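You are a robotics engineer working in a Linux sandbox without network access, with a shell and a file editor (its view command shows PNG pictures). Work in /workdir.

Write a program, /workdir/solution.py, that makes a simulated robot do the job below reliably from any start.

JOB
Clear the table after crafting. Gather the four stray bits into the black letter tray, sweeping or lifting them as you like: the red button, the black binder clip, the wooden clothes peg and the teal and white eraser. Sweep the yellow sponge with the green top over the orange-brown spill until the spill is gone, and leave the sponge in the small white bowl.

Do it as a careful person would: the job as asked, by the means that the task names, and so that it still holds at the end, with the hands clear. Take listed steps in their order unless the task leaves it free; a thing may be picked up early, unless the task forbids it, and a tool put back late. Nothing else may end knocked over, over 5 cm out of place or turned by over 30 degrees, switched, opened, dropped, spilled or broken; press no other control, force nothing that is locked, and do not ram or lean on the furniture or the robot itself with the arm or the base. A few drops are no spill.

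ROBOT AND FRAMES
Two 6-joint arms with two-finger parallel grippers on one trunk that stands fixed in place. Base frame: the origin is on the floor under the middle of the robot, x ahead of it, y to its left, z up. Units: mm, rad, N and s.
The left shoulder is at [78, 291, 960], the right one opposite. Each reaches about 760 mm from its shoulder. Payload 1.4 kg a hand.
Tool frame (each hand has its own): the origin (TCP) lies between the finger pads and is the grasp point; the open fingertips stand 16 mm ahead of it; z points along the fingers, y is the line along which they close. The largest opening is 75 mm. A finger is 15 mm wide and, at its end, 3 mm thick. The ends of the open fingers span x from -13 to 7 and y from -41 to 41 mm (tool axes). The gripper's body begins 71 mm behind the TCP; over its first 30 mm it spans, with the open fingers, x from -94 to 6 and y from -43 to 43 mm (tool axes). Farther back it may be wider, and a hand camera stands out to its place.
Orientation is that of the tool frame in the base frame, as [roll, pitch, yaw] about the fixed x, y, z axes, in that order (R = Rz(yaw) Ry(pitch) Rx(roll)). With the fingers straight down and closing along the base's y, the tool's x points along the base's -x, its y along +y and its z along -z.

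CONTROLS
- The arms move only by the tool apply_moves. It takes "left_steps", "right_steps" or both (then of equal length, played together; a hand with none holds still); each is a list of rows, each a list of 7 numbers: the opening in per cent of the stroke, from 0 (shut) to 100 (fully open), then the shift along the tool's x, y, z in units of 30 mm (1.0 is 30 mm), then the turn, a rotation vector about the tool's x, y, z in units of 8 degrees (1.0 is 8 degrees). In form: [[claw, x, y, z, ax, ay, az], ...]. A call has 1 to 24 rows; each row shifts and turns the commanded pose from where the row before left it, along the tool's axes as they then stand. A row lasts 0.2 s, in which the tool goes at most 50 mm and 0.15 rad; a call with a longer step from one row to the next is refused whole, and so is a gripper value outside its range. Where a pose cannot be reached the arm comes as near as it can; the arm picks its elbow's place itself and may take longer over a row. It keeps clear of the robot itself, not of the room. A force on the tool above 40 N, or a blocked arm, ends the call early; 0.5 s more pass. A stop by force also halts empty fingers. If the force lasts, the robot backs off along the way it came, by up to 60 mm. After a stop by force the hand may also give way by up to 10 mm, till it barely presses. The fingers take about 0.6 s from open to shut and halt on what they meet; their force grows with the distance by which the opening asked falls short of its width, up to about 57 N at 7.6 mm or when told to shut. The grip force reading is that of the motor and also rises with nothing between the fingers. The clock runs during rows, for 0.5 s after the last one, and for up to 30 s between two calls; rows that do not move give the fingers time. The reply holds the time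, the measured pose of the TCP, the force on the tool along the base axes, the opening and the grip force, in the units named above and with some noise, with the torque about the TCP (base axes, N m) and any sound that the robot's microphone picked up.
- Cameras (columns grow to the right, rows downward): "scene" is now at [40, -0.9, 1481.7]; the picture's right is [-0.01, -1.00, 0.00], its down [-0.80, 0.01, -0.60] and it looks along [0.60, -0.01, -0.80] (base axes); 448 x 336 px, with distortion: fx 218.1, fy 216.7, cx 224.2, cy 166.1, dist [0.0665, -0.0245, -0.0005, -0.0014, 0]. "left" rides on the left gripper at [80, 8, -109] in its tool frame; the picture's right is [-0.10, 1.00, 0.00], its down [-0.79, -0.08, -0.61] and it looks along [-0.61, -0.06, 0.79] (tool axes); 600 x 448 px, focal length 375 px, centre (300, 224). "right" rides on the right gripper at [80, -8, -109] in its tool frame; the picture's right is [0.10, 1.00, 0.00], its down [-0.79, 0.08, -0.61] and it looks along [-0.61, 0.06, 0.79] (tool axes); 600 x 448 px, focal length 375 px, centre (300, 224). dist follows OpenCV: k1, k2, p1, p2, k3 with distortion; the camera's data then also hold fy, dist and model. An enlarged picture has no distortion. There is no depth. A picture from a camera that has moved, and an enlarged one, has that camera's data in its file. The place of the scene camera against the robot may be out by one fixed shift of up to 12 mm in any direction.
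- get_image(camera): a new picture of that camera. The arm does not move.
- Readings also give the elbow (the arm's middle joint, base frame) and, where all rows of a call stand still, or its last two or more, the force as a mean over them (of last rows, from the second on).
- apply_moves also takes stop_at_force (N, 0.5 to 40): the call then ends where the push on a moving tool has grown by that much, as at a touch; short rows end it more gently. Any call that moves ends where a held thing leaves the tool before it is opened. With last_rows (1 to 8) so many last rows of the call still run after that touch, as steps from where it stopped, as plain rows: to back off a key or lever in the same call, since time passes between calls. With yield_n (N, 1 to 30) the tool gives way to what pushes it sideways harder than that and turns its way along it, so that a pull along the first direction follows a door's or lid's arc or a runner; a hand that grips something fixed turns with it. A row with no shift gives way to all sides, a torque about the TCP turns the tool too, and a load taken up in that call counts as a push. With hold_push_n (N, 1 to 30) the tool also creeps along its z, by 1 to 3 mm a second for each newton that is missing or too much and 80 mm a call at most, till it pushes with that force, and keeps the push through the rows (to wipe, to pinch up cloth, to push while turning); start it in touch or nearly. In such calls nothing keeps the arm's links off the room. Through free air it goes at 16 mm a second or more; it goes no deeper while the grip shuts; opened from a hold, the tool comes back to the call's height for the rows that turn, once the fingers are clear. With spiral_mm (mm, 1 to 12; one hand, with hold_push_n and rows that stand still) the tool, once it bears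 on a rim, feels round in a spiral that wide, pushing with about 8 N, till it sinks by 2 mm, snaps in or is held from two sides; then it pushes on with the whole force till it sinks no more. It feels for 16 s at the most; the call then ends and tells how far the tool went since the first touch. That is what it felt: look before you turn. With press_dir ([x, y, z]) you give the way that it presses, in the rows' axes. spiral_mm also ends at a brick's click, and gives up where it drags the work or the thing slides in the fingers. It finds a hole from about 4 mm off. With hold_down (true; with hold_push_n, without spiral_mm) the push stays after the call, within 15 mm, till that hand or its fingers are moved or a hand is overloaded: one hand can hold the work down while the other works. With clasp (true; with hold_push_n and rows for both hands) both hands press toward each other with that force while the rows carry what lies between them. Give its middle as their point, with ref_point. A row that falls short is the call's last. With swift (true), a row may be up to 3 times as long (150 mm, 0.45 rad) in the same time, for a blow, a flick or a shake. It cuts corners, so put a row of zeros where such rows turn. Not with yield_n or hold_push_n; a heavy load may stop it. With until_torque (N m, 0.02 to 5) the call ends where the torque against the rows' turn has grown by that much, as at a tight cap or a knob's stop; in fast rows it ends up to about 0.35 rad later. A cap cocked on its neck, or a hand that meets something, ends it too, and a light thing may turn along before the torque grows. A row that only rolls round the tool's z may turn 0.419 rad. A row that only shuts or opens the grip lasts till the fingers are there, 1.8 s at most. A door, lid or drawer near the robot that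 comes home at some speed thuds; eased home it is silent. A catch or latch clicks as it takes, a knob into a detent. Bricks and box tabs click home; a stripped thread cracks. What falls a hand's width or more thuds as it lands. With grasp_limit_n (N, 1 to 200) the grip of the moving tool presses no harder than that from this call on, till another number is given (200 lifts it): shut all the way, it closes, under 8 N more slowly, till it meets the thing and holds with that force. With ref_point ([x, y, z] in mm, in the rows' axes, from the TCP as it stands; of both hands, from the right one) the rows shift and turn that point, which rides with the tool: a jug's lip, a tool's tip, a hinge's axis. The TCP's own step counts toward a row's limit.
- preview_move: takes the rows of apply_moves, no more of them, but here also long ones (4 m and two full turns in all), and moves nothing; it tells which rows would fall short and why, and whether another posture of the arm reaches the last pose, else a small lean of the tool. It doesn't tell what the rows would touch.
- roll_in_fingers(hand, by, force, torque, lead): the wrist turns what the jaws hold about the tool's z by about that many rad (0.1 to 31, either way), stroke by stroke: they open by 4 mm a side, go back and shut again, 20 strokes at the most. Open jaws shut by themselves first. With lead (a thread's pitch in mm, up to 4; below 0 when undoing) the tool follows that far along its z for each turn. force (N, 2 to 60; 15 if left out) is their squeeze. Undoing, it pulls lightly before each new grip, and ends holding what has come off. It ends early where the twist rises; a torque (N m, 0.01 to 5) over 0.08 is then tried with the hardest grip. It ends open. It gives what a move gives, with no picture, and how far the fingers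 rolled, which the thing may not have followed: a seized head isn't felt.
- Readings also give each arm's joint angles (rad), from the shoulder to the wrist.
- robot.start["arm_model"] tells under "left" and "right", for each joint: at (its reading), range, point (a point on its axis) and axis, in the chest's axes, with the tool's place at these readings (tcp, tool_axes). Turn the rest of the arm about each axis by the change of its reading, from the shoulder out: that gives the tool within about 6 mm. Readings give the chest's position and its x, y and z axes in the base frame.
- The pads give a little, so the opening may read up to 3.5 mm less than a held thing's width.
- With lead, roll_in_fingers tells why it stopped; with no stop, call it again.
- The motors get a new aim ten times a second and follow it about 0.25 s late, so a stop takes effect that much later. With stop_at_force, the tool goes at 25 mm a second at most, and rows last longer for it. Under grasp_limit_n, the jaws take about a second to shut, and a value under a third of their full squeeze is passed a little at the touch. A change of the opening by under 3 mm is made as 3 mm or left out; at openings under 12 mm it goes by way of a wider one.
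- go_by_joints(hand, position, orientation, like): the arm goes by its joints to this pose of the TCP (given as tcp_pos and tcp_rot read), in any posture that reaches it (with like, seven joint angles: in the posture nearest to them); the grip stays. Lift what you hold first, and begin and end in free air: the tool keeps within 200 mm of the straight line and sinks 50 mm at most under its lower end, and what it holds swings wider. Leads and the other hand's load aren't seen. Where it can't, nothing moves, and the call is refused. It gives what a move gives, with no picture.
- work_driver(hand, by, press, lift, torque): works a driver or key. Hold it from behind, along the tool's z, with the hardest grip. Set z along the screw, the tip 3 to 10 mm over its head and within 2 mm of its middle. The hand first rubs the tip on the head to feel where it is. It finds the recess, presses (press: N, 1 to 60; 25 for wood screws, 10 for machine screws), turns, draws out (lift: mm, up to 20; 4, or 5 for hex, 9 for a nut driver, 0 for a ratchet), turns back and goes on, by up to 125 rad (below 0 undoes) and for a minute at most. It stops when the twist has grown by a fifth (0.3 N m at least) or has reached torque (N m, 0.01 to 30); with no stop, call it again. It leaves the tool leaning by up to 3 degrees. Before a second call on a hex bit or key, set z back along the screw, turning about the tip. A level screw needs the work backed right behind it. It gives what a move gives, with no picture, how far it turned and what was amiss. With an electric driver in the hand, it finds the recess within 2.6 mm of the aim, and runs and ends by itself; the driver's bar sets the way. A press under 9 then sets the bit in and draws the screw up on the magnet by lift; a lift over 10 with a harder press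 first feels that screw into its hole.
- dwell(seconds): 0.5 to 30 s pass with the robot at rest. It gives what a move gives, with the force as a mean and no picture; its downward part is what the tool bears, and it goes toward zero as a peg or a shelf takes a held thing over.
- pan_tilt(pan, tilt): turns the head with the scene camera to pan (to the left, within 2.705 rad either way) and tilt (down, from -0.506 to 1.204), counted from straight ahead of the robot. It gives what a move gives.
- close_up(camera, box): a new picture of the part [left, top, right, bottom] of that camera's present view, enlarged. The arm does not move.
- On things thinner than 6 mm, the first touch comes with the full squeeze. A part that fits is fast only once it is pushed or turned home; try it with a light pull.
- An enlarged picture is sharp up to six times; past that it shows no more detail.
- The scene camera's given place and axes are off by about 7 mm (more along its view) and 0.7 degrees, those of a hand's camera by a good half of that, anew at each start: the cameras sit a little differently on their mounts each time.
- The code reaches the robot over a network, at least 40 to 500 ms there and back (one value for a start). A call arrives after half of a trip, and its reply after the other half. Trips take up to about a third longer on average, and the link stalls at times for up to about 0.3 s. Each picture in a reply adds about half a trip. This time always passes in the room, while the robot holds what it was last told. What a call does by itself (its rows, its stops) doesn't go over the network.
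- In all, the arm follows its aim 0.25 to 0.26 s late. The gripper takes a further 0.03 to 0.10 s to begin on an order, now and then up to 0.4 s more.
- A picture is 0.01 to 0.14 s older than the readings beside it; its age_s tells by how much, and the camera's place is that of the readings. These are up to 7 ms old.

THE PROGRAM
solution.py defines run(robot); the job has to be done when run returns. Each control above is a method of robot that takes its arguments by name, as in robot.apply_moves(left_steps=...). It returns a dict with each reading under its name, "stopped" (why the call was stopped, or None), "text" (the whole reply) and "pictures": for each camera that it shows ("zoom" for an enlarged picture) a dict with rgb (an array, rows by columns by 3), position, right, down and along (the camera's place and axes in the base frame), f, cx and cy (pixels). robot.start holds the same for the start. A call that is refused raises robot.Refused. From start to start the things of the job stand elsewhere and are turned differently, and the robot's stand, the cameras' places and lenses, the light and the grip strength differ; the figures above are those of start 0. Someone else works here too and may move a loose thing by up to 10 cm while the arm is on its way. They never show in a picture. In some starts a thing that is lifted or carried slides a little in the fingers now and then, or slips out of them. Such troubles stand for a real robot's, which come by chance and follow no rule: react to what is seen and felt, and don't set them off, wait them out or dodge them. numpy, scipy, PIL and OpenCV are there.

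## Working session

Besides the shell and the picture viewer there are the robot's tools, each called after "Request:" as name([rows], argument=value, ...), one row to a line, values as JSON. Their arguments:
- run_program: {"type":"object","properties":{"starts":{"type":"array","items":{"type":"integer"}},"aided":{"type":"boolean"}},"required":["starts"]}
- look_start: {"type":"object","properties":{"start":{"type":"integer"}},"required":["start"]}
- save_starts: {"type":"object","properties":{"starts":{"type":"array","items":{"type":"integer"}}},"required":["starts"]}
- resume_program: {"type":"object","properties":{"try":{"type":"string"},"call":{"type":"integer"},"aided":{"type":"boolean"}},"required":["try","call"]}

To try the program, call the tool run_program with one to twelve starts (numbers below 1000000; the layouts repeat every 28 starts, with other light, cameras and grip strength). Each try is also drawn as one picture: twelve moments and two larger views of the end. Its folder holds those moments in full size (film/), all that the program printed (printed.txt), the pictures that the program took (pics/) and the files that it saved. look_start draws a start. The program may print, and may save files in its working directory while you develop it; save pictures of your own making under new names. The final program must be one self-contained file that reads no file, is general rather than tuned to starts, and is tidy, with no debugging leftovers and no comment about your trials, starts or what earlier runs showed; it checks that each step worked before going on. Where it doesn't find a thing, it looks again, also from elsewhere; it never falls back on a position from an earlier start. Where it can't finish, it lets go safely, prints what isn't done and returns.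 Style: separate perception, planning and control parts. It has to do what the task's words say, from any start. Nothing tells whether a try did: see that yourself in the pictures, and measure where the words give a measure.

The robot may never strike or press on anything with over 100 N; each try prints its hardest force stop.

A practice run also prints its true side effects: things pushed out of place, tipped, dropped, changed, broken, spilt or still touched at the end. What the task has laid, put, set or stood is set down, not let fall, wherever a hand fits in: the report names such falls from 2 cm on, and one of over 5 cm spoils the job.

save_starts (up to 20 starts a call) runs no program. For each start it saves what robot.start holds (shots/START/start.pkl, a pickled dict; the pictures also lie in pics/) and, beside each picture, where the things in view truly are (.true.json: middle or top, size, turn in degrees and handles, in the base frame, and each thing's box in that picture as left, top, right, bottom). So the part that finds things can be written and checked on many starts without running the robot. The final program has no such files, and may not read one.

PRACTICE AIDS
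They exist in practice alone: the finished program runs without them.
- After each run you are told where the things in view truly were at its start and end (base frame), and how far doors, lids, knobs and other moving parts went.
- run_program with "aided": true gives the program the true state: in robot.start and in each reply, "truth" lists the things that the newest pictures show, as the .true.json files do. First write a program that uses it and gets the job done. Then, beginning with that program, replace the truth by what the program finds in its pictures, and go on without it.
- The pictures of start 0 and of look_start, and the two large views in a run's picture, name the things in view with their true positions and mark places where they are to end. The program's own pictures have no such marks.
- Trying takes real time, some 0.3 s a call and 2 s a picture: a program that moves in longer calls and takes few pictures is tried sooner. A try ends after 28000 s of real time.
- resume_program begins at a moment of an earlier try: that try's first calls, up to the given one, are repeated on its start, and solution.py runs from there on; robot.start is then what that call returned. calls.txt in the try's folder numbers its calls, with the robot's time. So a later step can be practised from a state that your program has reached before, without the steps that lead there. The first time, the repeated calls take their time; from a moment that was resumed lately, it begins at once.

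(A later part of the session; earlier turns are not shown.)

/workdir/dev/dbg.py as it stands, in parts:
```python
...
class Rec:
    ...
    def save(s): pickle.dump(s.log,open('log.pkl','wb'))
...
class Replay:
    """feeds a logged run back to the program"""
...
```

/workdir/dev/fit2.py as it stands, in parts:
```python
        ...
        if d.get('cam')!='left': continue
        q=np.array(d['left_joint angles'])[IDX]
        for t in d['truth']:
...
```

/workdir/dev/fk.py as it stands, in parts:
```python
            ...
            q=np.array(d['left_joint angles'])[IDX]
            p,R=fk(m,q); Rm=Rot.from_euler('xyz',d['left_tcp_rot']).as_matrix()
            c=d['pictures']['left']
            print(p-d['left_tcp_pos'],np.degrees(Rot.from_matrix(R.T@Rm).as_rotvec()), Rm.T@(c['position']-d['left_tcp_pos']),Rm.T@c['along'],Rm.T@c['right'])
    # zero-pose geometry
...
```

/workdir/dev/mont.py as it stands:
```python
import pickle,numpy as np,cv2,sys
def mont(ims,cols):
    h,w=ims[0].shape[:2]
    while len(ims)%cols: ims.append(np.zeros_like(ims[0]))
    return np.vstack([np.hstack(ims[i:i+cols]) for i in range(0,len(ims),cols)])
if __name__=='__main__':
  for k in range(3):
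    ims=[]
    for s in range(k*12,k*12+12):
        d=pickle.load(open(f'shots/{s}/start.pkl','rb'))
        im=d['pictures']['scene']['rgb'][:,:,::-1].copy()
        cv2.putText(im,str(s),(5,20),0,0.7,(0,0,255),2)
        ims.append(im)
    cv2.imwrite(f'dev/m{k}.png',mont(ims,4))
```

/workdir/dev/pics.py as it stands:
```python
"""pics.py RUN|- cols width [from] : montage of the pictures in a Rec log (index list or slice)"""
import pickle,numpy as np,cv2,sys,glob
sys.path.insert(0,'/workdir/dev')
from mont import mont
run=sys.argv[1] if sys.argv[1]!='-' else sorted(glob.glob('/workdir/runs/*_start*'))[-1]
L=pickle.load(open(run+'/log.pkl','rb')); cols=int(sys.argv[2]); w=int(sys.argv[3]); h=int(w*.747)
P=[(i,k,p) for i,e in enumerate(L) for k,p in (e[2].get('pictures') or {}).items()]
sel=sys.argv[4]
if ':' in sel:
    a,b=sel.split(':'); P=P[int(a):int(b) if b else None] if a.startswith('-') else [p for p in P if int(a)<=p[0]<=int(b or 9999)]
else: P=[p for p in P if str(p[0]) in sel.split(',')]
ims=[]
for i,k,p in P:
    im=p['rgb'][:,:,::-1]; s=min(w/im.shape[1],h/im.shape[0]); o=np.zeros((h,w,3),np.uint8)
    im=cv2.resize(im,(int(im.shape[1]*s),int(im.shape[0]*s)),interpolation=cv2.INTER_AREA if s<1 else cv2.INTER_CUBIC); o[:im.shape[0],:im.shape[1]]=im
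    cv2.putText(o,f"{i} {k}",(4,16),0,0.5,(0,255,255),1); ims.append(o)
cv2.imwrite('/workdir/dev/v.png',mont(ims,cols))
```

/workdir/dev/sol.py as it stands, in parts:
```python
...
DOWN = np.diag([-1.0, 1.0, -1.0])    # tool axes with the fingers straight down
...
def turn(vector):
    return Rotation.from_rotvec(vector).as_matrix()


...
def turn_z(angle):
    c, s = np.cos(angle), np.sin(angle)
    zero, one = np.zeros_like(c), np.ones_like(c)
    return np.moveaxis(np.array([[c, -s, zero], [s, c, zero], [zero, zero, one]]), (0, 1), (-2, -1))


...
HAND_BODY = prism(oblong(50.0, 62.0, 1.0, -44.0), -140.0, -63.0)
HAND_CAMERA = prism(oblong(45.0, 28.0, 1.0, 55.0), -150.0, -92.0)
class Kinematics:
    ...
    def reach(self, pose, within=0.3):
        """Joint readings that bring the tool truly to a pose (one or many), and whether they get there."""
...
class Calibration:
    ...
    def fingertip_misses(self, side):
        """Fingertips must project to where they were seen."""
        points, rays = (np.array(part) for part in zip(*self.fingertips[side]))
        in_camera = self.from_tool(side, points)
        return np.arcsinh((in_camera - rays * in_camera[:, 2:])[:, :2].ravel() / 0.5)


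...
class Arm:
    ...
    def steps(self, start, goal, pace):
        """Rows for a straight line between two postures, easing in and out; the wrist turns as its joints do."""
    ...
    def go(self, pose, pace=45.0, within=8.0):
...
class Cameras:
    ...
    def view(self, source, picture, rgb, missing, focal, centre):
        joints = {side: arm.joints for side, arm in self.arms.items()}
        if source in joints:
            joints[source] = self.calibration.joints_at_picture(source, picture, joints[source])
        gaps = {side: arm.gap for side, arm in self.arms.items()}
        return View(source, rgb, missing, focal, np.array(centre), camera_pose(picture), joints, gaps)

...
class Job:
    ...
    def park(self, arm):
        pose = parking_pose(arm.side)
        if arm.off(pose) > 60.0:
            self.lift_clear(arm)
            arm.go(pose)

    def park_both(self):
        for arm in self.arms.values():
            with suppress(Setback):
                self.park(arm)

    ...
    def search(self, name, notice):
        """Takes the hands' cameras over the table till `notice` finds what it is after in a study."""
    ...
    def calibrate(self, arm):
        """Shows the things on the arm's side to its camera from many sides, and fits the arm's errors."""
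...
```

```bash
cd /workdir/dev; cat > t_r9.py <<'E'
from dbg import *
run='../runs/021_start9'
r=Replay(run); job=Job(r); job.park_both(); arm=job.arms['left']; job.calibrate(arm)
c=job.calibration
print('errors',np.degrees(c.errors['left'][:6]),c.errors['left'][6:12],np.degrees(c.errors['left'][12:]),c.errors['scene'][:3],np.degrees(c.errors['scene'][3:]))
for m in c.landmarks['left']: print(m.thing.name,m.thing.place,[(s.view.source,round(s.doubt,2),int(s.trusted.sum())) for s in m.sightings])
print(len(c.fingertips['left']), np.round(c.fingertip_misses('left'),2))
for t in r.log[0][2]['truth']: print(t['name'],t['centre'],t.get('yaw'))
L=r.log
for i in list(range(66,76))+list(range(112,120)):
    n,kw,rep=L[i]
    if 'clock' in rep: print(i,n,{k:len(v) for k,v in kw.items() if 'steps' in k},rep['left_tcp_pos'],rep['left_tcp_rot'],rep['left_joint angles'],rep['stopped'],rep['text'][:200].replace('\n',' | '))
E
python t_r9.py; python pics.py ../runs/021_start9 3 500 4:22
```

```text
errors [-1.6  2.4 -0.1 -3.   0.5  0.2] [-0.1 -7.  23.3  1.3 -6.  -0.2] [-0.5 -0.3  0.2] [0.1 2.6 1.1] [-0.1 -0.2  0.3]
button [394.9 307.1   0.5] [('scene', np.float64(0.17), 24), ('left', np.float64(0.15), 24), ('left', np.float64(0.1), 24)]
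peg [533.6 249.    3.9] [('scene', np.float64(0.43), 24), ('left', np.float64(0.17), 24), ('left', np.float64(0.19), 24), ('left', np.float64(0.15), 24), ('left', np.float64(0.15), 24), ('left', np.float64(0.12), 19)]
eraser [485.2 345.8   3.8] [('scene', np.float64(0.2), 24), ('left', np.float64(0.12), 18), ('left', np.float64(0.15), 24), ('left', np.float64(0.27), 24)]
10 [-2.7  2.2 -0.4  0.1  0.2  0.1  3.8  2.8 -0.2 -0.   2.  -0.  -0.1 -0.  -0.1  0.1  1.6 -0.4 -0.1 -0. ]
button [390.0, 301.0, 762.0] -4.0
letter tray [503.0, 60.0, 792.0] 96.0
binder clip [372.0, 236.0, 772.0] 12.0
clothes peg [525.0, 248.0, 765.0] -140.0
eraser [479.0, 339.0, 766.0] -144.0
sponge [419.0, -393.0, 776.0] None
small bowl [574.0, -304.0, 783.0] 67.0
binder clip jaw [376.0, 247.0, 772.0] None
69 apply_moves {'left_steps': 13} [251.0, 365.3, 899.1] [3.002, 0.332, -2.918] [-0.215, -0.386, 0.0, 2.459, 0.737, 1.712, 0.007] None clock: 98.7 | left_tcp_pos: [251.0, 365.3, 899.1] | left_tcp_rot: [3.002, 0.332, -2.918] | left_contact_force: [3.7, 1.6, 2.7] | left_torque: [-0.16, 0.22, -0.08] | left_finger_gap: 75.0 | left_grip_force: 0.1 | le
70 apply_moves {'left_steps': 5} [250.9, 365.4, 899.0] [3.002, 0.332, -2.918] [-0.215, -0.384, 0.0, 2.459, 0.737, 1.712, 0.007] None clock: 99.4 | left_tcp_pos: [250.9, 365.4, 899.0] | left_tcp_rot: [3.002, 0.332, -2.918] | left_contact_force: [3.4, 2.0, 2.2] | left_torque: [-0.19, 0.42, -0.04] | left_finger_gap: 75.0 | left_grip_force: 0.1 | le
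71 apply_moves {'left_steps': 5} [250.9, 365.4, 899.0] [3.002, 0.332, -2.918] [-0.215, -0.384, 0.0, 2.459, 0.737, 1.712, 0.007] None clock: 100.2 | left_tcp_pos: [250.9, 365.4, 899.0] | left_tcp_rot: [3.002, 0.332, -2.918] | left_contact_force: [3.2, 1.6, 2.8] | left_torque: [-0.23, 0.45, -0.03] | left_finger_gap: 75.0 | left_grip_force: 0.0 | l
72 apply_moves {'left_steps': 5} [250.9, 365.4, 899.1] [3.002, 0.332, -2.918] [-0.215, -0.384, 0.0, 2.459, 0.737, 1.712, 0.007] None clock: 101.0 | left_tcp_pos: [250.9, 365.4, 899.1] | left_tcp_rot: [3.002, 0.332, -2.918] | left_contact_force: [4.2, 0.9, 2.7] | left_torque: [-0.21, 0.48, 0.01] | left_finger_gap: 75.0 | left_grip_force: 0.1 | le
73 apply_moves {'left_steps': 5} [250.9, 365.4, 899.1] [3.002, 0.332, -2.918] [-0.215, -0.384, 0.0, 2.459, 0.737, 1.712, 0.007] None clock: 101.8 | left_tcp_pos: [250.9, 365.4, 899.1] | left_tcp_rot: [3.002, 0.332, -2.918] | left_contact_force: [3.4, 1.5, 2.1] | left_torque: [-0.26, 0.51, 0.0] | left_finger_gap: 75.0 | left_grip_force: 0.1 | lef
74 apply_moves {'left_steps': 8} [197.2, 562.0, 959.9] [-3.136, -0.005, -2.67] [-1.014, 0.241, 0.0, 1.637, 1.272, 1.569, -0.541] None clock: 104.0 | left_tcp_pos: [197.2, 562.0, 959.9] | left_tcp_rot: [-3.136, -0.005, -2.67] | left_contact_force: [-1.4, -7.5, -3.0] | left_torque: [0.04, 0.01, 0.07] | left_finger_gap: 75.0 | left_grip_force: 0.1
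114 apply_moves {'left_steps': 13} [254.9, 358.1, 894.8] [3.004, 0.333, -2.92] [-0.175, -0.367, 0.0, 2.464, 0.717, 1.724, 0.044] None clock: 157.0 | left_tcp_pos: [254.9, 358.1, 894.8] | left_tcp_rot: [3.004, 0.333, -2.92] | left_contact_force: [5.8, 3.3, 3.8] | left_torque: [-0.11, 0.39, -0.06] | left_finger_gap: 75.0 | left_grip_force: 0.1 | le
115 apply_moves {'left_steps': 5} [255.0, 358.5, 895.8] [3.004, 0.337, -2.92] [-0.176, -0.372, 0.0, 2.466, 0.716, 1.724, 0.044] None clock: 157.9 | left_tcp_pos: [255.0, 358.5, 895.8] | left_tcp_rot: [3.004, 0.337, -2.92] | left_contact_force: [3.3, 1.3, 3.0] | left_torque: [-0.16, 0.39, 0.02] | left_finger_gap: 75.0 | left_grip_force: 0.1 | lef
116 apply_moves {'left_steps': 5} [255.0, 358.5, 895.8] [3.004, 0.337, -2.92] [-0.176, -0.372, 0.0, 2.466, 0.716, 1.724, 0.044] None clock: 158.7 | left_tcp_pos: [255.0, 358.5, 895.8] | left_tcp_rot: [3.004, 0.337, -2.92] | left_contact_force: [3.2, 1.0, 2.4] | left_torque: [-0.16, 0.52, -0.04] | left_finger_gap: 75.0 | left_grip_force: 0.1 | le
117 apply_moves {'left_steps': 5} [255.0, 358.5, 895.8] [3.004, 0.337, -2.92] [-0.176, -0.372, 0.0, 2.466, 0.716, 1.724, 0.044] None clock: 159.4 | left_tcp_pos: [255.0, 358.5, 895.8] | left_tcp_rot: [3.004, 0.337, -2.92] | left_contact_force: [2.8, 1.3, 2.9] | left_torque: [-0.2, 0.51, 0.01] | left_finger_gap: 75.0 | left_grip_force: 0.0 | left
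118 apply_moves {'left_steps': 5} [255.1, 358.5, 895.8] [3.004, 0.337, -2.92] [-0.176, -0.372, 0.0, 2.466, 0.716, 1.724, 0.044] None clock: 160.2 | left_tcp_pos: [255.1, 358.5, 895.8] | left_tcp_rot: [3.004, 0.337, -2.92] | left_contact_force: [2.8, 2.1, 1.9] | left_torque: [-0.21, 0.48, -0.01] | left_finger_gap: 75.0 | left_grip_force: 0.2 | le
119 apply_moves {'left_steps': 8} [196.6, 559.1, 958.0] [3.14, -0.007, -2.663] [-1.007, 0.229, 0.0, 1.658, 1.26, 1.576, -0.529] None clock: 162.4 | left_tcp_pos: [196.6, 559.1, 958.0] | left_tcp_rot: [3.14, -0.007, -2.663] | left_contact_force: [-2.2, -4.8, -3.2] | left_torque: [0.05, 0.03, 0.0] | left_finger_gap: 75.0 | left_grip_force: 0.1 | l
```

View /workdir/dev/v.png

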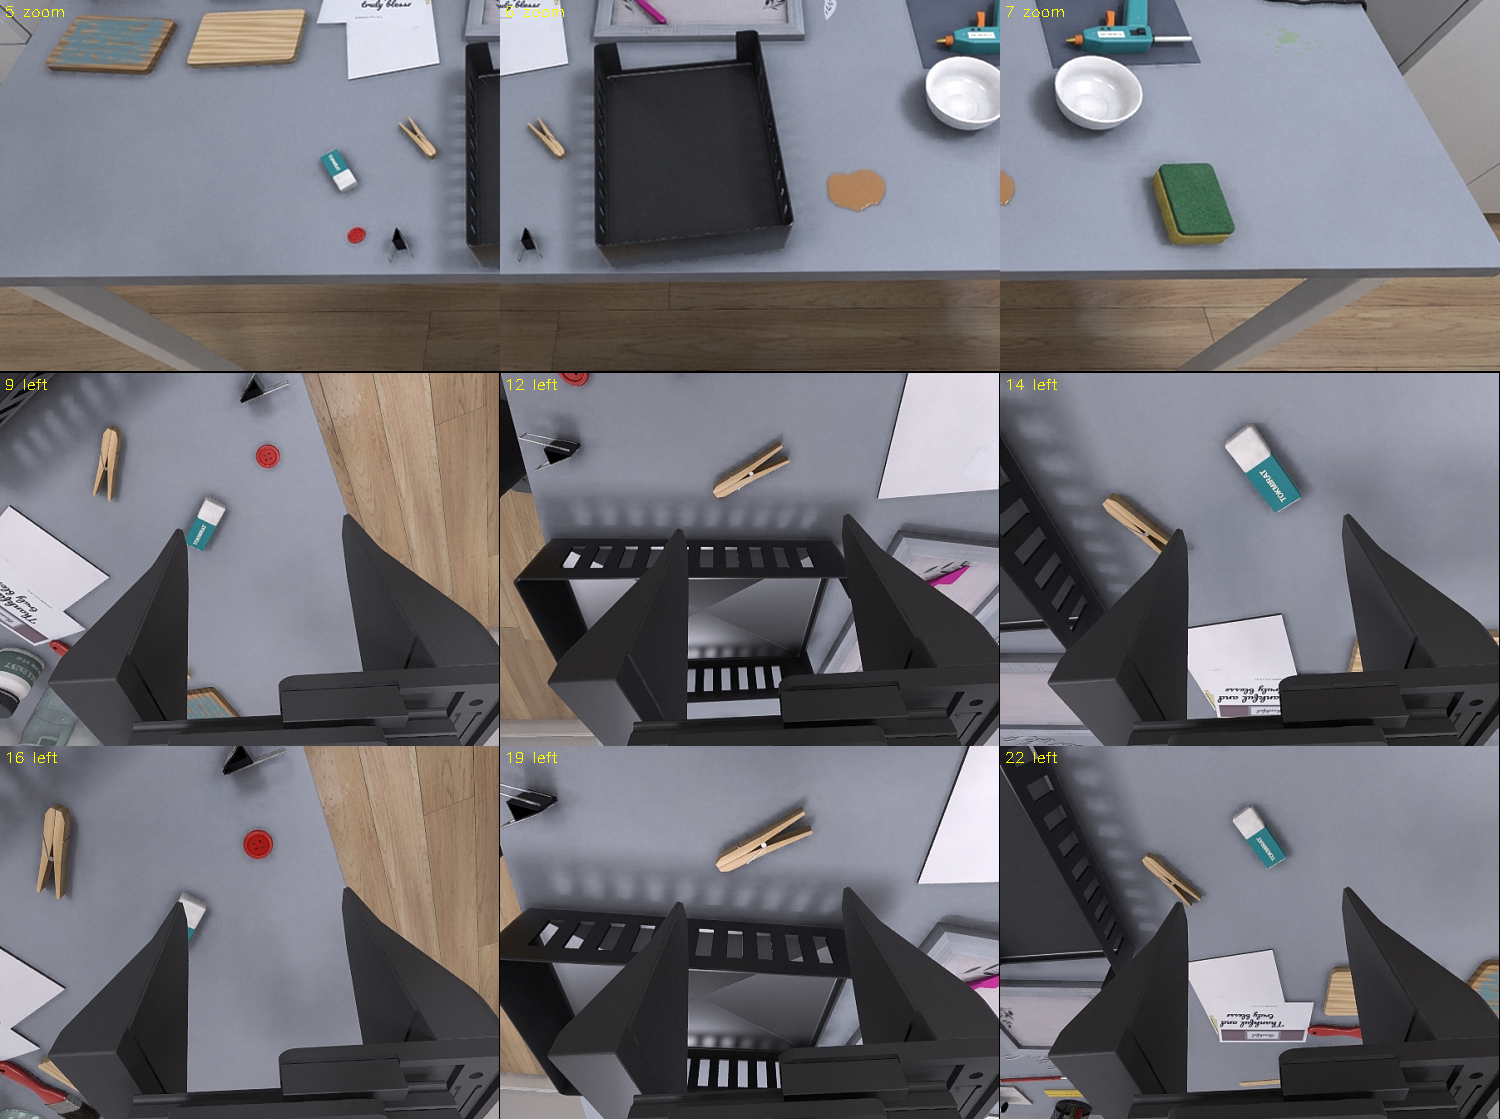

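```bash
cd /workdir/dev; for r in ../runs/01[4-9]* ../runs/02*; do [ -f $r/trace.txt ] && echo "$(basename $r): $(grep touch_down $r/trace.txt | awk '{ if ($4<15) printf "%s(%d) ", $4, $(NF-2)}' | cut -c1-260)"; done
```

```text
017_start1: 
017_start3: 
018_start20: -3.2(40) 1.3(20) -4.1(45) -3.0(36) 2.3(13) -4.0(46) 0.1(22) -4.2(46) 1.8(24) 9.1(40) 11.4(40) 10.7(40) 11.3(40) 9.4(40) 10.9(40) 8.9(40) 10.4(40) 10.4(40) 10.4(40) 9.5(40) 10.5(40) 
018_start24: -4.4(40) 1.4(20) -4.3(45) 2.4(20) -6.2(35) -0.1(12) -3.2(45) 1.2(21) 11.4(39) 13.2(39) 12.2(39) 13.2(39) 12.7(39) 12.4(39) 11.2(39) 12.5(39) 11.8(39) 13.1(39) 11.8(39) 13.9(39) 
018_start26: 2.8(39) 10.0(20) 3.6(35) 11.4(12) 0.5(46) 6.4(21) 0.5(44) 13.4(21) 7.6(44) 8.5(44) 8.9(44) 8.2(44) 7.0(44) 7.8(44) 
019_start12: 4.6(40) 8.7(20) 3.0(34) 8.0(12) 4.7(45) 10.2(21) 5.0(46) 9.4(9) 7.1(44) 5.9(44) 6.2(44) 5.7(44) 5.9(44) 7.7(44) 7.2(44) 6.6(44) 5.4(44) 7.0(44) 5.6(44) 6.2(44) 
019_start18: 0.4(35) 0.8(37) 5.7(12) 3.2(46) 5.9(21) 2.2(46) 5.3(25) 7.9(44) 10.0(41) 11.1(41) 8.4(41) 9.3(41) 11.3(41) 
019_start26: 2.8(39) 8.9(20) 2.6(34) 10.2(11) -0.8(44) -0.8(46) 3.1(36) 11.2(23) -0.5(45) -0.6(44) -0.5(45) 7.2(46) 7.2(46) 7.6(46) 8.3(46) 6.9(46) 7.7(46) -0.3(44) -0.7(44) -0.6(44) 
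020_start18: 4.3(40) 5.6(20) 1.2(37) 1.1(36) 5.7(12) 3.4(46) 6.8(21) 2.2(48) 7.2(24) 10.9(41) 11.0(41) 11.9(41) 10.8(41) 9.4(41) 10.6(41) 
020_start19: 4.3(40) 7.4(20) 1.8(37) 7.8(23) 3.2(37) 6.3(12) 4.5(46) 8.9(21) 8.7(44) 7.4(44) 6.0(44) 7.1(44) 5.6(44) 
020_start2: 2.0(40) 7.0(20) 2.6(47) 7.3(21) 1.9(35) 7.3(12) 2.4(46) 7.0(21) 9.5(39) 8.8(39) 8.0(39) 9.9(39) 9.0(39) 8.3(39) 
020_start26: 3.3(39) 10.3(20) 3.9(34) 10.8(12) -0.2(45) 3.2(38) 4.2(47) 13.8(23) 5.0(48) 4.3(48) 4.5(48) 5.8(48) 6.1(48) 6.1(48) 
021_start10: 2.4(47) 3.0(22) 4.9(47) 4.4(23) 3.8(48) 3.3(22) 3.5(47) 3.4(25) 3.1(48) 3.1(24) 2.8(47) 3.3(26) 2.5(47) 3.3(24) 6.2(47) 3.5(47) 3.3(24) 3.5(47) 3.4(23) 3.3(48) 2.1(22) 2.1(48) 3.0(22) 3.1(47) 3.6(25) 3.3(48) 3.0(22) 3.2(47) 2.6(24) 2.3(47) 3.4(26) 
021_start9: 9.8(48) 9.0(48) 8.9(48) 8.9(48) 9.7(48) 8.9(48) 9.2(48) 8.8(48) 8.4(48) 9.7(48) 8.2(48) 8.6(48) 
```

```bash
cd /workdir/dev; cat > t_r9.py <<'E'
from dbg import *
import glob,re
np.set_printoptions(precision=3)
L=pickle.load(open('../runs/021_start9/log.pkl','rb'))
print(L[0][2]['arm_model']['left']['range'])
for i in (69,70,114): print(L[i][2]['text'],'\n',{k:v for k,v in L[i][2].items() if k not in('text','truth') and not k.startswith(('left','right'))})
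E
python t_r9.py | cut -c1-400
```

```text
[[-2.58309, 3.01942], [-1.53589, 2.05949], [0.0, 0.0], [0.03491, 3.05433], [-1.53589, 1.53589], [0.03491, 3.10669], [-2.05949, 2.05949]]
clock: 98.7
left_tcp_pos: [251.0, 365.3, 899.1]
left_tcp_rot: [3.002, 0.332, -2.918]
left_contact_force: [3.7, 1.6, 2.7]
left_torque: [-0.16, 0.22, -0.08]
left_finger_gap: 75.0
left_grip_force: 0.1
left_joint angles: [-0.215, -0.386, 0.0, 2.459, 0.737, 1.712, 0.007]
left_elbow: [-16.9, 283.0, 1204.9]
left hand out of reach, approached as far as the arm can: row 8 (row 8: the arm would meet the robot's body; short by 23.0 mm and 0.052 rad)
right_tcp_pos: [201.2, -569.3, 971.1]
right_tcp_rot: [-3.136, 0.005, 2.641]
right_contact_force: [-0.9, 0.3, -0.7]
right_torque: [-0.04, -0.02, -0.02]
right_finger_gap: 75.0
right_grip_force: 0.1
right_joint angles: [-1.018, 0.26, 0.0, 1.566, 1.309, 1.573, -0.517]
right_elbow: [106.1, -374.9, 1215.0]
left joints allow a turn about the tool's z of: [2.269, -2.269]
chest position: [-0.1, 0.1, 960.0]
chest axes: [[1.0, 0.0, 0.0], [0.0, 1.0, 0.0], [0.0, 0.0, 1.0]]
head pan, tilt: [0.002, 1.002] 
 {'stopped': None, 'clock': 98.7, 'chest position': [-0.1, 0.1, 960.0], 'chest axes': [[1.0, 0.0, 0.0], [0.0, 1.0, 0.0], [0.0, 0.0, 1.0]], 'head pan, tilt': [0.002, 1.002], 'pictures': {}}
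clock: 99.4
left_tcp_pos: [250.9, 365.4, 899.0]
left_tcp_rot: [3.002, 0.332, -2.918]
left_contact_force: [3.4, 2.0, 2.2]
left_torque: [-0.19, 0.42, -0.04]
left_finger_gap: 75.0
left_grip_force: 0.1
left_joint angles: [-0.215, -0.384, 0.0, 2.459, 0.737, 1.712, 0.007]
left_elbow: [-16.9, 283.0, 1204.9]
left hand out of reach, approached as far as the arm can: row 1 (row 1: the arm would meet the robot's body; short by 13.0 mm and 0.035 rad)
right_tcp_pos: [201.2, -569.3, 971.1]
right_tcp_rot: [-3.136, 0.005, 2.641]
right_contact_force: [-0.2, 1.0, -0.2]
right_torque: [-0.05, 0.01, -0.04]
right_finger_gap: 75.0
right_grip_force: 0.0
right_joint angles: [-1.018, 0.26, 0.0, 1.566, 1.309, 1.573, -0.517]
right_elbow: [106.1, -374.9, 1215.0]
left joints allow a turn about the tool's z of: [2.269, -2.269]
chest position: [-0.1, 0.1, 960.0]
chest axes: [[1.0, 0.0, 0.0], [0.0, 1.0, 0.0], [0.0, 0.0, 1.0]]
head pan, tilt: [0.002, 1.002] 
 {'stopped': None, 'clock': 99.4, 'chest position': [-0.1, 0.1, 960.0], 'chest axes': [[1.0, 0.0, 0.0], [0.0, 1.0, 0.0], [0.0, 0.0, 1.0]], 'head pan, tilt': [0.002, 1.002], 'pictures': {}}
clock: 157.0
left_tcp_pos: [254.9, 358.1, 894.8]
left_tcp_rot: [3.004, 0.333, -2.92]
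left_contact_force: [5.8, 3.3, 3.8]
left_torque: [-0.11, 0.39, -0.06]
left_finger_gap: 75.0
left_grip_force: 0.1
left_joint angles: [-0.175, -0.367, 0.0, 2.464, 0.717, 1.724, 0.044]
left_elbow: [-14.0, 287.0, 1206.0]
left hand out of reach, approached as far as the arm can: row 8 (row 8: the arm would meet the robot's body; short by 18.0 mm and 0.035 rad)
right_tcp_pos: [201.2, -569.3, 970.9]
right_tcp_rot: [-3.138, 0.003, 2.642]
right_contact_force: [0.1, -0.6, 0.1]
right_torque: [0.0, 0.0, -0.02]
right_finger_gap: 75.0
right_grip_force: 0.0
right_joint angles: [-1.016, 0.262, 0.0, 1.564, 1.311, 1.573, -0.517]
right_elbow: [106.1, -374.9, 1215.0]
left joints allow a turn about the tool's z of: [2.269, -2.094]
chest position: [-0.1, 0.1, 960.0]
chest axes: [[1.0, 0.0, 0.0], [0.0, 1.0, 0.0], [0.0, 0.0, 1.0]]
head pan, tilt: [0.002, 1.002] 
 {'stopped': None, 'clock': 157.0, 'chest position': [-0.1, 0.1, 960.0], 'chest axes': [[1.0, 0.0, 0.0], [0.0, 1.0, 0.0], [0.0, 0.0, 1.0]], 'head pan, tilt': [0.002, 1.002], 'pictures': {}}
```

```bash
cd /workdir/dev; cat > t_short.py <<'E'
import pickle,glob,re,sys,numpy as np
J=[]
for run in sorted(r for a in sys.argv[1:] for r in glob.glob('../runs/'+a+'*')):
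    try: L=pickle.load(open(run+'/log.pkl','rb'))
    except Exception: continue
    seen=set()
    for i,e in enumerate(L):
        r=e[2]
        if e[0]!='apply_moves': continue
        s='left' if 'left_steps' in e[1] else 'right'
        J.append(r[s+'_joint angles'])
        for l in r['text'].split('\n'):
            if 'out of reach' in l:
                key=(s,tuple(np.round(r[s+'_joint angles'],1)))
                if key not in seen: print(run[8:],i,s,r[s+'_joint angles'],l[l.index('(row'):][:110])
                seen.add(key)
J=np.array(J); print(J.min(0),J.max(0)); print(np.percentile(J,[1,99],axis=0))
E
python t_short.py 014 017 018 019 02
```

```text
017_start1 10 left [0.351, 1.044, 0.0, 0.471, 1.52, 1.573, 0.274] (row 12: joint 4 at its end (1 is at the shoulder); short by 3.0 mm and 0.07 rad)
020_start19 99 left [0.3, 1.192, 0.0, 0.384, 1.527, 1.62, -0.906] (row 14: joint 4 at its end (1 is at the shoulder); short by 7.0 mm and 0.07 rad)
020_start26 191 left [0.67, 1.213, 0.0, 0.367, 1.431, 1.611, -0.182] (row 5: the arm can't take that pose from this posture; short by 7.0 mm and 0.14 rad)
020_start26 193 left [0.684, 1.227, 0.0, 0.33, 1.452, 1.63, -0.316] (row 4: the arm can't take that pose from this posture; short by 5.0 mm and 0.07 rad)
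020_start26 194 left [0.709, 1.237, 0.0, 0.295, 1.454, 1.656, -0.459] (row 5: the arm can't take that pose from this posture; short by 5.0 mm and 0.087 rad)
021_start9 69 left [-0.215, -0.386, 0.0, 2.459, 0.737, 1.712, 0.007] (row 8: the arm would meet the robot's body; short by 23.0 mm and 0.052 rad)
021_start9 163 left [-0.206, -0.379, 0.0, 2.454, 0.75, 1.71, 0.017] (row 1: the arm would meet the robot's body; short by 12.0 mm and 0.035 rad)
[-1.089 -0.387  0.     0.295 -0.379  1.026 -2.012] [0.862 1.237 0.    2.625 1.527 2.009 1.988]
[[-1.026    0.0391   0.       0.677    0.0671   1.183   -1.984  ]
 [ 0.81945  1.11     0.       2.374    1.424    1.894    1.976  ]]
```

```bash
cd /workdir/dev; cat > probe_self.py <<'E'
from dbg import *
def probe(robot):
    job=Job(robot); job.park_both(); rng=np.random.default_rng(0); out=[]
    for side,n in (('left',330),('right',170)):
        arm=job.arms[side]; k=arm.kinematics; s=1 if side=='left' else -1
        arm.go((np.array([380.,s*250,900]),DOWN)); q0=arm.joints
        while n:
            p=np.array([rng.uniform(200,480),s*rng.uniform(-60,480),rng.uniform(775,960)])
            R=turn_z(rng.uniform(-np.pi,np.pi))@DOWN@turn([0,rng.uniform(-.7,.7),0])@turn([rng.uniform(-.35,.35),0,0])
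            q,ok=k.reach((p,R))
            if not ok or (q[1]>0.25 and q[2]<2.2 and abs(p[1])>80): continue
            n-=1; st=arm.steps(q0,q,45.)[:24]
            if len(arm.steps(q0,q,45.))>24: continue
            r=robot.preview_move(**{side+'_steps':[[100,*map(float,x)] for x in st]})
            out.append((side,p,R,q,len(st),r['text']))
        job.park(arm)
    pickle.dump(out,open('self.pkl','wb')); print(out[0][-1])
E
cat > ../solution.py <<'E'
import sys; sys.path.insert(0,'/workdir/dev')
import probe_self
def run(robot): probe_self.probe(robot)
E
```

```text
(no output)
```

Request:
run_program(starts=[9], aided=true)

```text
start 9: the program ran to its end; ended at 54 s after 429 calls; force stops 0; side effects: none; picture: runs/022_start9/film.png
truly, at the start (base frame, mm): button middle [390.0, 301.0, 762.0], turned -4.0 degrees; letter tray middle [503.0, 60.0, 792.0], turned 96.0 degrees; binder clip middle [372.0, 236.0, 772.0], turned 12.0 degrees; clothes peg middle [525.0, 248.0, 765.0], turned -140.0 degrees; eraser middle [479.0, 339.0, 766.0], turned -144.0 degrees; sponge middle [419.0, -393.0, 776.0]; small bowl middle [574.0, -304.0, 783.0], turned 67.0 degrees; binder clip jaw middle [376.0, 247.0, 772.0], turned to -0.0 degrees (shut 0.0, open 40.0)
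truly, at the end (base frame, mm): button middle [390.0, 301.0, 762.0], turned -4.0 degrees; letter tray middle [503.0, 60.0, 792.0], turned 96.0 degrees; binder clip middle [372.0, 236.0, 772.0], turned 12.0 degrees; clothes peg middle [525.0, 248.0, 765.0], turned -140.0 degrees; eraser middle [479.0, 339.0, 766.0], turned -144.0 degrees; sponge middle [419.0, -393.0, 776.0]; small bowl middle [574.0, -304.0, 783.0], turned 67.0 degrees; binder clip jaw middle [376.0, 247.0, 772.0], turned to -0.0 degrees (shut 0.0, open 40.0)
truly, parts that move: binder clip jaw turns from 0 (shut) to 40 (open) degrees: -0 at the start, -0 to -0 on the way, -0 at the end; clothes peg jaw turns from 0 (shut) to 22 (open) degrees: -0 at the start, -0 to -0 on the way, -0 at the end
every row is in reach
```

```bash
cd /workdir/dev; cat > t_self.py <<'E'
import pickle,re,numpy as np,collections
np.set_printoptions(precision=2,suppress=True,linewidth=160)
O=pickle.load(open('../runs/022_start9/self.pkl','rb')); bad=[]; ok=[]
for side,p,R,q,n,t in O:
    q=q*(1,1,1,1,1,1); 
    (ok if 'every row' in t else bad).append((side,p,R,q,n,t))
print(len(ok),len(bad))
for side,p,R,q,n,t in sorted(bad,key=lambda b:b[3][1])[:200]:
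    m=re.search(r'\(row.*?\)',t); print(side[0],p.round(),q,n,(m.group(0) if m else t)[:70].replace("the arm would meet","M").replace("the robot's ",""))
print('ok with low q1'); 
for side,p,R,q,n,t in sorted(ok,key=lambda b:b[3][1])[:14]: print(side[0],p.round(),q)
print('ok high elbow')
for side,p,R,q,n,t in sorted(ok,key=lambda b:-b[3][2])[:8]: print(side[0],p.round(),q)
E
python t_self.py | head -120
```

```text
402 19
l [208. 418. 828.] [-0.66 -0.63  2.96  0.21  1.45 -0.54] 9 (row 8: M body; short by 21.0 mm and 0.07
l [218. 346. 827.] [-0.44 -0.55  2.87  0.43  1.58  0.66] 13 (row 12: M body; short by 8.0 mm and 0.05
l [214. 342. 841.] [-0.39 -0.48  2.74  0.76  1.71  1.68] 24 (row 22: M body; short by 4.0 mm and 0.03
l [222. 147. 805.] [ 0.52 -0.23  2.94 -0.19  1.2  -0.2 ] 13 (row 10: M body; short by 9.0 mm and 0.05
l [226. 353. 799.] [-0.31 -0.21  2.78  0.43  1.31 -1.43] 14 (row 13: M body; short by 5.0 mm and 0.03
l [205.  87. 836.] [ 1.01 -0.13  2.59  0.23  1.53 -0.4 ] 17 (row 15: M body; short by 10.0 mm and 0.0
l [240. 399. 850.] [ 0.24 -0.12  2.83  0.43  2.25 -1.67] 23 (row 20: M body; short by 4.0 mm and 0.03
l [232. 301. 776.] [ 0.11 -0.09  2.83  0.35  1.44 -1.88] 23 (row 19: M body; short by 4.0 mm and 0.03
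l [246. 369. 807.] [-0.63 -0.09  2.69  0.35  1.05 -0.88] 8 (row 7: M body; short by 4.0 mm and 0.017
l [250. 357. 778.] [-0.46 -0.07  2.87 -0.08  1.36 -0.05] 8 (row 7: M body; short by 21.0 mm and 0.07
r [ 203. -128.  830.] [ 0.68 -0.07  2.54  0.44  1.14 -0.65] 17 (row 16: M body; short by 5.0 mm and 0.03
r [ 217. -154.  801.] [0.93 0.02 2.6  0.29 1.83 0.09] 10 (row 9: M body; short by 10.0 mm and 0.03
l [203. 137. 790.] [0.93 0.03 2.64 0.43 1.91 1.86] 12 (row 10: M body; short by 14.0 mm and 0.0
r [220. -65. 801.] [1.13 0.1  2.57 0.12 2.09 1.34] 10 (row 8: M body; short by 10.0 mm and 0.03
l [234. 341. 795.] [-0.61  0.24  2.48  0.66  1.42  1.22] 21 (row 20: M body; short by 4.0 mm and 0.03
l [290. 201. 795.] [0.66 0.25 2.4  0.46 2.18 1.14] 10 (row 10: M body; short by 3.0 mm and 0.01
r [ 225. -220.  813.] [ 0.99  0.46  2.32  0.79  2.06 -0.44] 19 (row 17: M body; short by 6.0 mm and 0.05
l [292. -26. 816.] [1.12 0.46 2.02 0.4  2.23 1.57] 12 (row 10: M body; short by 9.0 mm and 0.03
l [216. -37. 791.] [ 1.28  1.01  1.2   1.27  1.72 -0.72] 24 (row 19: M body; short by 11.0 mm and 0.0
ok with low q1
r [ 219. -312.  953.] [ 0.29 -0.82  2.48  1.15  1.66 -1.49]
r [ 205. -210.  934.] [ 0.33 -0.77  2.53  0.96  1.12 -1.06]
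r [ 226. -341.  936.] [-0.17 -0.75  2.5   1.12  1.4  -1.9 ]
l [224. 390. 921.] [ 0.23 -0.74  2.74  0.88  2.12 -1.57]
r [ 211. -362.  944.] [ 0.27 -0.68  2.52  1.17  1.94 -1.45]
l [215. 274. 911.] [ 0.45 -0.66  2.56  1.05  2.09  1.46]
l [201. 265. 915.] [ 0.06 -0.65  2.51  1.21  1.16 -1.89]
l [214. 175. 922.] [ 0.95 -0.64  2.56  0.73  2.02  0.55]
l [223. 295. 908.] [-0.04 -0.63  2.54  0.91  1.32 -0.79]
r [ 209. -429.  895.] [-0.79 -0.61  2.62  0.74  1.24 -1.25]
l [219. 358. 927.] [-0.28 -0.6   2.45  0.99  1.44 -0.87]
l [229. 350. 943.] [-0.08 -0.6   2.41  0.98  1.63 -0.63]
l [224. 385. 854.] [-0.68 -0.56  2.77  0.48  1.48  0.54]
l [222. 277. 941.] [ 0.31 -0.55  2.37  1.05  1.61 -0.52]
ok high elbow
l [249. 221. 816.] [ 0.31 -0.37  2.87  0.23  1.72  1.21]
l [263. 159. 789.] [ 0.15  0.16  2.86 -0.18  1.14  1.87]
l [304. 212. 793.] [ 0.25 -0.02  2.85 -0.3   1.24 -0.75]
r [ 313. -232.  795.] [ 0.31 -0.03  2.84 -0.33  1.58 -0.24]
r [ 283. -249.  831.] [ 0.13 -0.35  2.83  0.06  1.46  0.07]
r [ 236. -433.  812.] [-0.71 -0.24  2.81  0.11  1.32 -0.71]
l [256. 252. 825.] [ 0.38 -0.36  2.8   0.26  1.59 -0.63]
r [ 223. -230.  825.] [ 0.29 -0.41  2.8   0.51  1.71  1.36]
```

```bash
cd /workdir/dev; cat > t_self.py <<'E'
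from dbg import *
import re
O=pickle.load(open('../runs/022_start9/self.pkl','rb')); rows=[]
P=np.r_[HAND_BODY,HAND_CAMERA]
for side,p,R,q,n,t in O:
    pts=P@R.T+p; i=pts[:,0].argmin(); m=re.search(r'\(row (\d+)',t); rows_bad=re.search(r'rows? ([\d, to\-and]+)\(',t)
    rows.append((pts[i,0],abs(pts[i,1]),pts[i,2],'cam' if i>=len(HAND_BODY) else 'body','ok' if 'every row' in t else f'BAD {rows_bad.group(1) if rows_bad else t} of {n}'))
rows.sort()
for r in rows[:75]: print(*[round(x) for x in r[:3]],*r[3:])
print([ (round(r[0]),round(r[1]),round(r[2]),r[3],r[4]) for r in rows[75:] if r[4]!='ok'])
E
python t_self.py | paste - - - | column -t -s$'\t'
```

```text
bash: column: command not found
```

```bash
cd /workdir/dev; python t_self.py | paste -d'|' - - -
```

```text
41 187 978 cam ok|42 407 903 cam BAD 8, 9  of 9|49 453 979 cam ok
49 68 865 cam BAD 8, 9, 10  of 10|70 415 910 cam ok|70 80 954 cam ok
71 162 951 cam ok|74 400 890 cam ok|75 238 1040 cam ok
79 398 1037 cam ok|82 180 1076 cam ok|83 51 896 cam BAD 10, 11, 12  of 12
83 210 911 cam BAD 9, 10  of 10|84 229 902 cam ok|84 366 1052 cam ok
85 175 957 cam ok|89 38 952 cam ok|89 411 890 cam BAD 7, 8  of 8
89 143 961 cam ok|90 404 983 cam ok|91 349 865 cam BAD 7, 8  of 8
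92 444 920 cam ok|92 9 971 cam ok|93 377 1004 cam ok
93 94 1017 body ok|97 359 1070 cam ok|97 156 984 cam ok
98 338 1060 cam ok|98 56 1067 cam ok|98 235 1059 body ok
100 328 926 cam ok|100 271 861 cam BAD 10, 11, 12  of 13|102 262 1064 body ok
102 322 929 cam ok|103 248 929 cam BAD 12  of 13|105 41 903 cam ok
105 459 923 cam ok|107 535 936 cam ok|107 369 983 body BAD 22  of 24
107 203 1034 cam ok|109 364 924 cam ok|109 119 953 cam ok
109 44 959 cam ok|110 92 968 body ok|110 277 1057 body ok
110 325 1063 cam ok|111 362 1027 cam ok|111 86 952 cam ok
111 156 916 cam ok|112 277 948 cam ok|112 241 1032 body ok
113 139 896 body BAD 19, 20, 21, 22, 23  of 24|113 259 973 body ok|114 33 971 cam ok
114 253 900 cam ok|115 250 993 cam ok|115 147 945 cam ok
115 155 934 cam ok|116 281 1037 body ok|116 7 1001 body ok
116 136 951 body BAD 15, 16  of 17|117 300 1062 cam ok|117 376 918 cam ok
118 53 1008 cam ok|120 87 1056 body ok|120 294 1081 cam ok
120 64 865 cam BAD 10, 11, 12  of 12|120 45 954 cam ok|122 543 975 body ok
122 20 1049 cam ok|123 101 1093 cam ok|123 249 994 cam ok
125 214 970 body ok|126 88 1017 body ok|127 28 1028 body ok
[(132, 459, 913, 'cam', 'BAD 13  of 14'), (133, 260, 920, 'body', 'BAD 19, 20, 21  of 23'), (133, 265, 904, 'body', 'BAD 20, 21  of 23'), (137, 148, 916, 'body', 'BAD 17, 18  of 19'), (143, 124, 870, 'cam', 'BAD 10  of 10'), (148, 152, 895, 'body', 'BAD 16  of 17'), (155, 430, 846, 'body', 'BAD 20  of 21')]||
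```

```bash
cd /workdir/dev; cat > t_self2.py <<'E'
from dbg import *
p=np.array([251.0,365.3,899.1]); R=Rotation.from_euler('xyz',[3.002,0.332,-2.918]).as_matrix()
print((HAND_CAMERA[::6]@R.T+p)); print(HAND_BODY[::6]@R.T+p)
E
python t_self2.py; ls ../runs/022_start9/film | head -3; python -c "
from PIL import Image; import glob
f=sorted(glob.glob('../runs/021_start9/film/*'))[2]; print(f); im=Image.open(f); print(im.size); im.save('v.png')"
```

```text
[[ 109.1  339.2 1010.5]
 [ 191.   358.7 1039.7]
 [ 206.3  306.2 1032.7]
 [ 124.4  286.7 1003.5]
 [ 125.5  351.2  956.2]
 [ 207.5  370.7  985.4]
 [ 222.8  318.2  978.4]
 [ 140.9  298.7  949.2]]
[[ 189.6  393.4 1036.3]
 [ 280.8  415.  1068.7]
 [ 314.   297.6 1052.8]
 [ 222.9  276.  1020.3]
 [ 211.5  409.4  964.2]
 [ 302.6  431.   996.6]
 [ 335.9  313.5  980.7]
 [ 244.7  291.9  948.3]]
00_0s.png
01_1s.png
02_7s.png
../runs/021_start9/film/02_44s.png
(640, 400)
```

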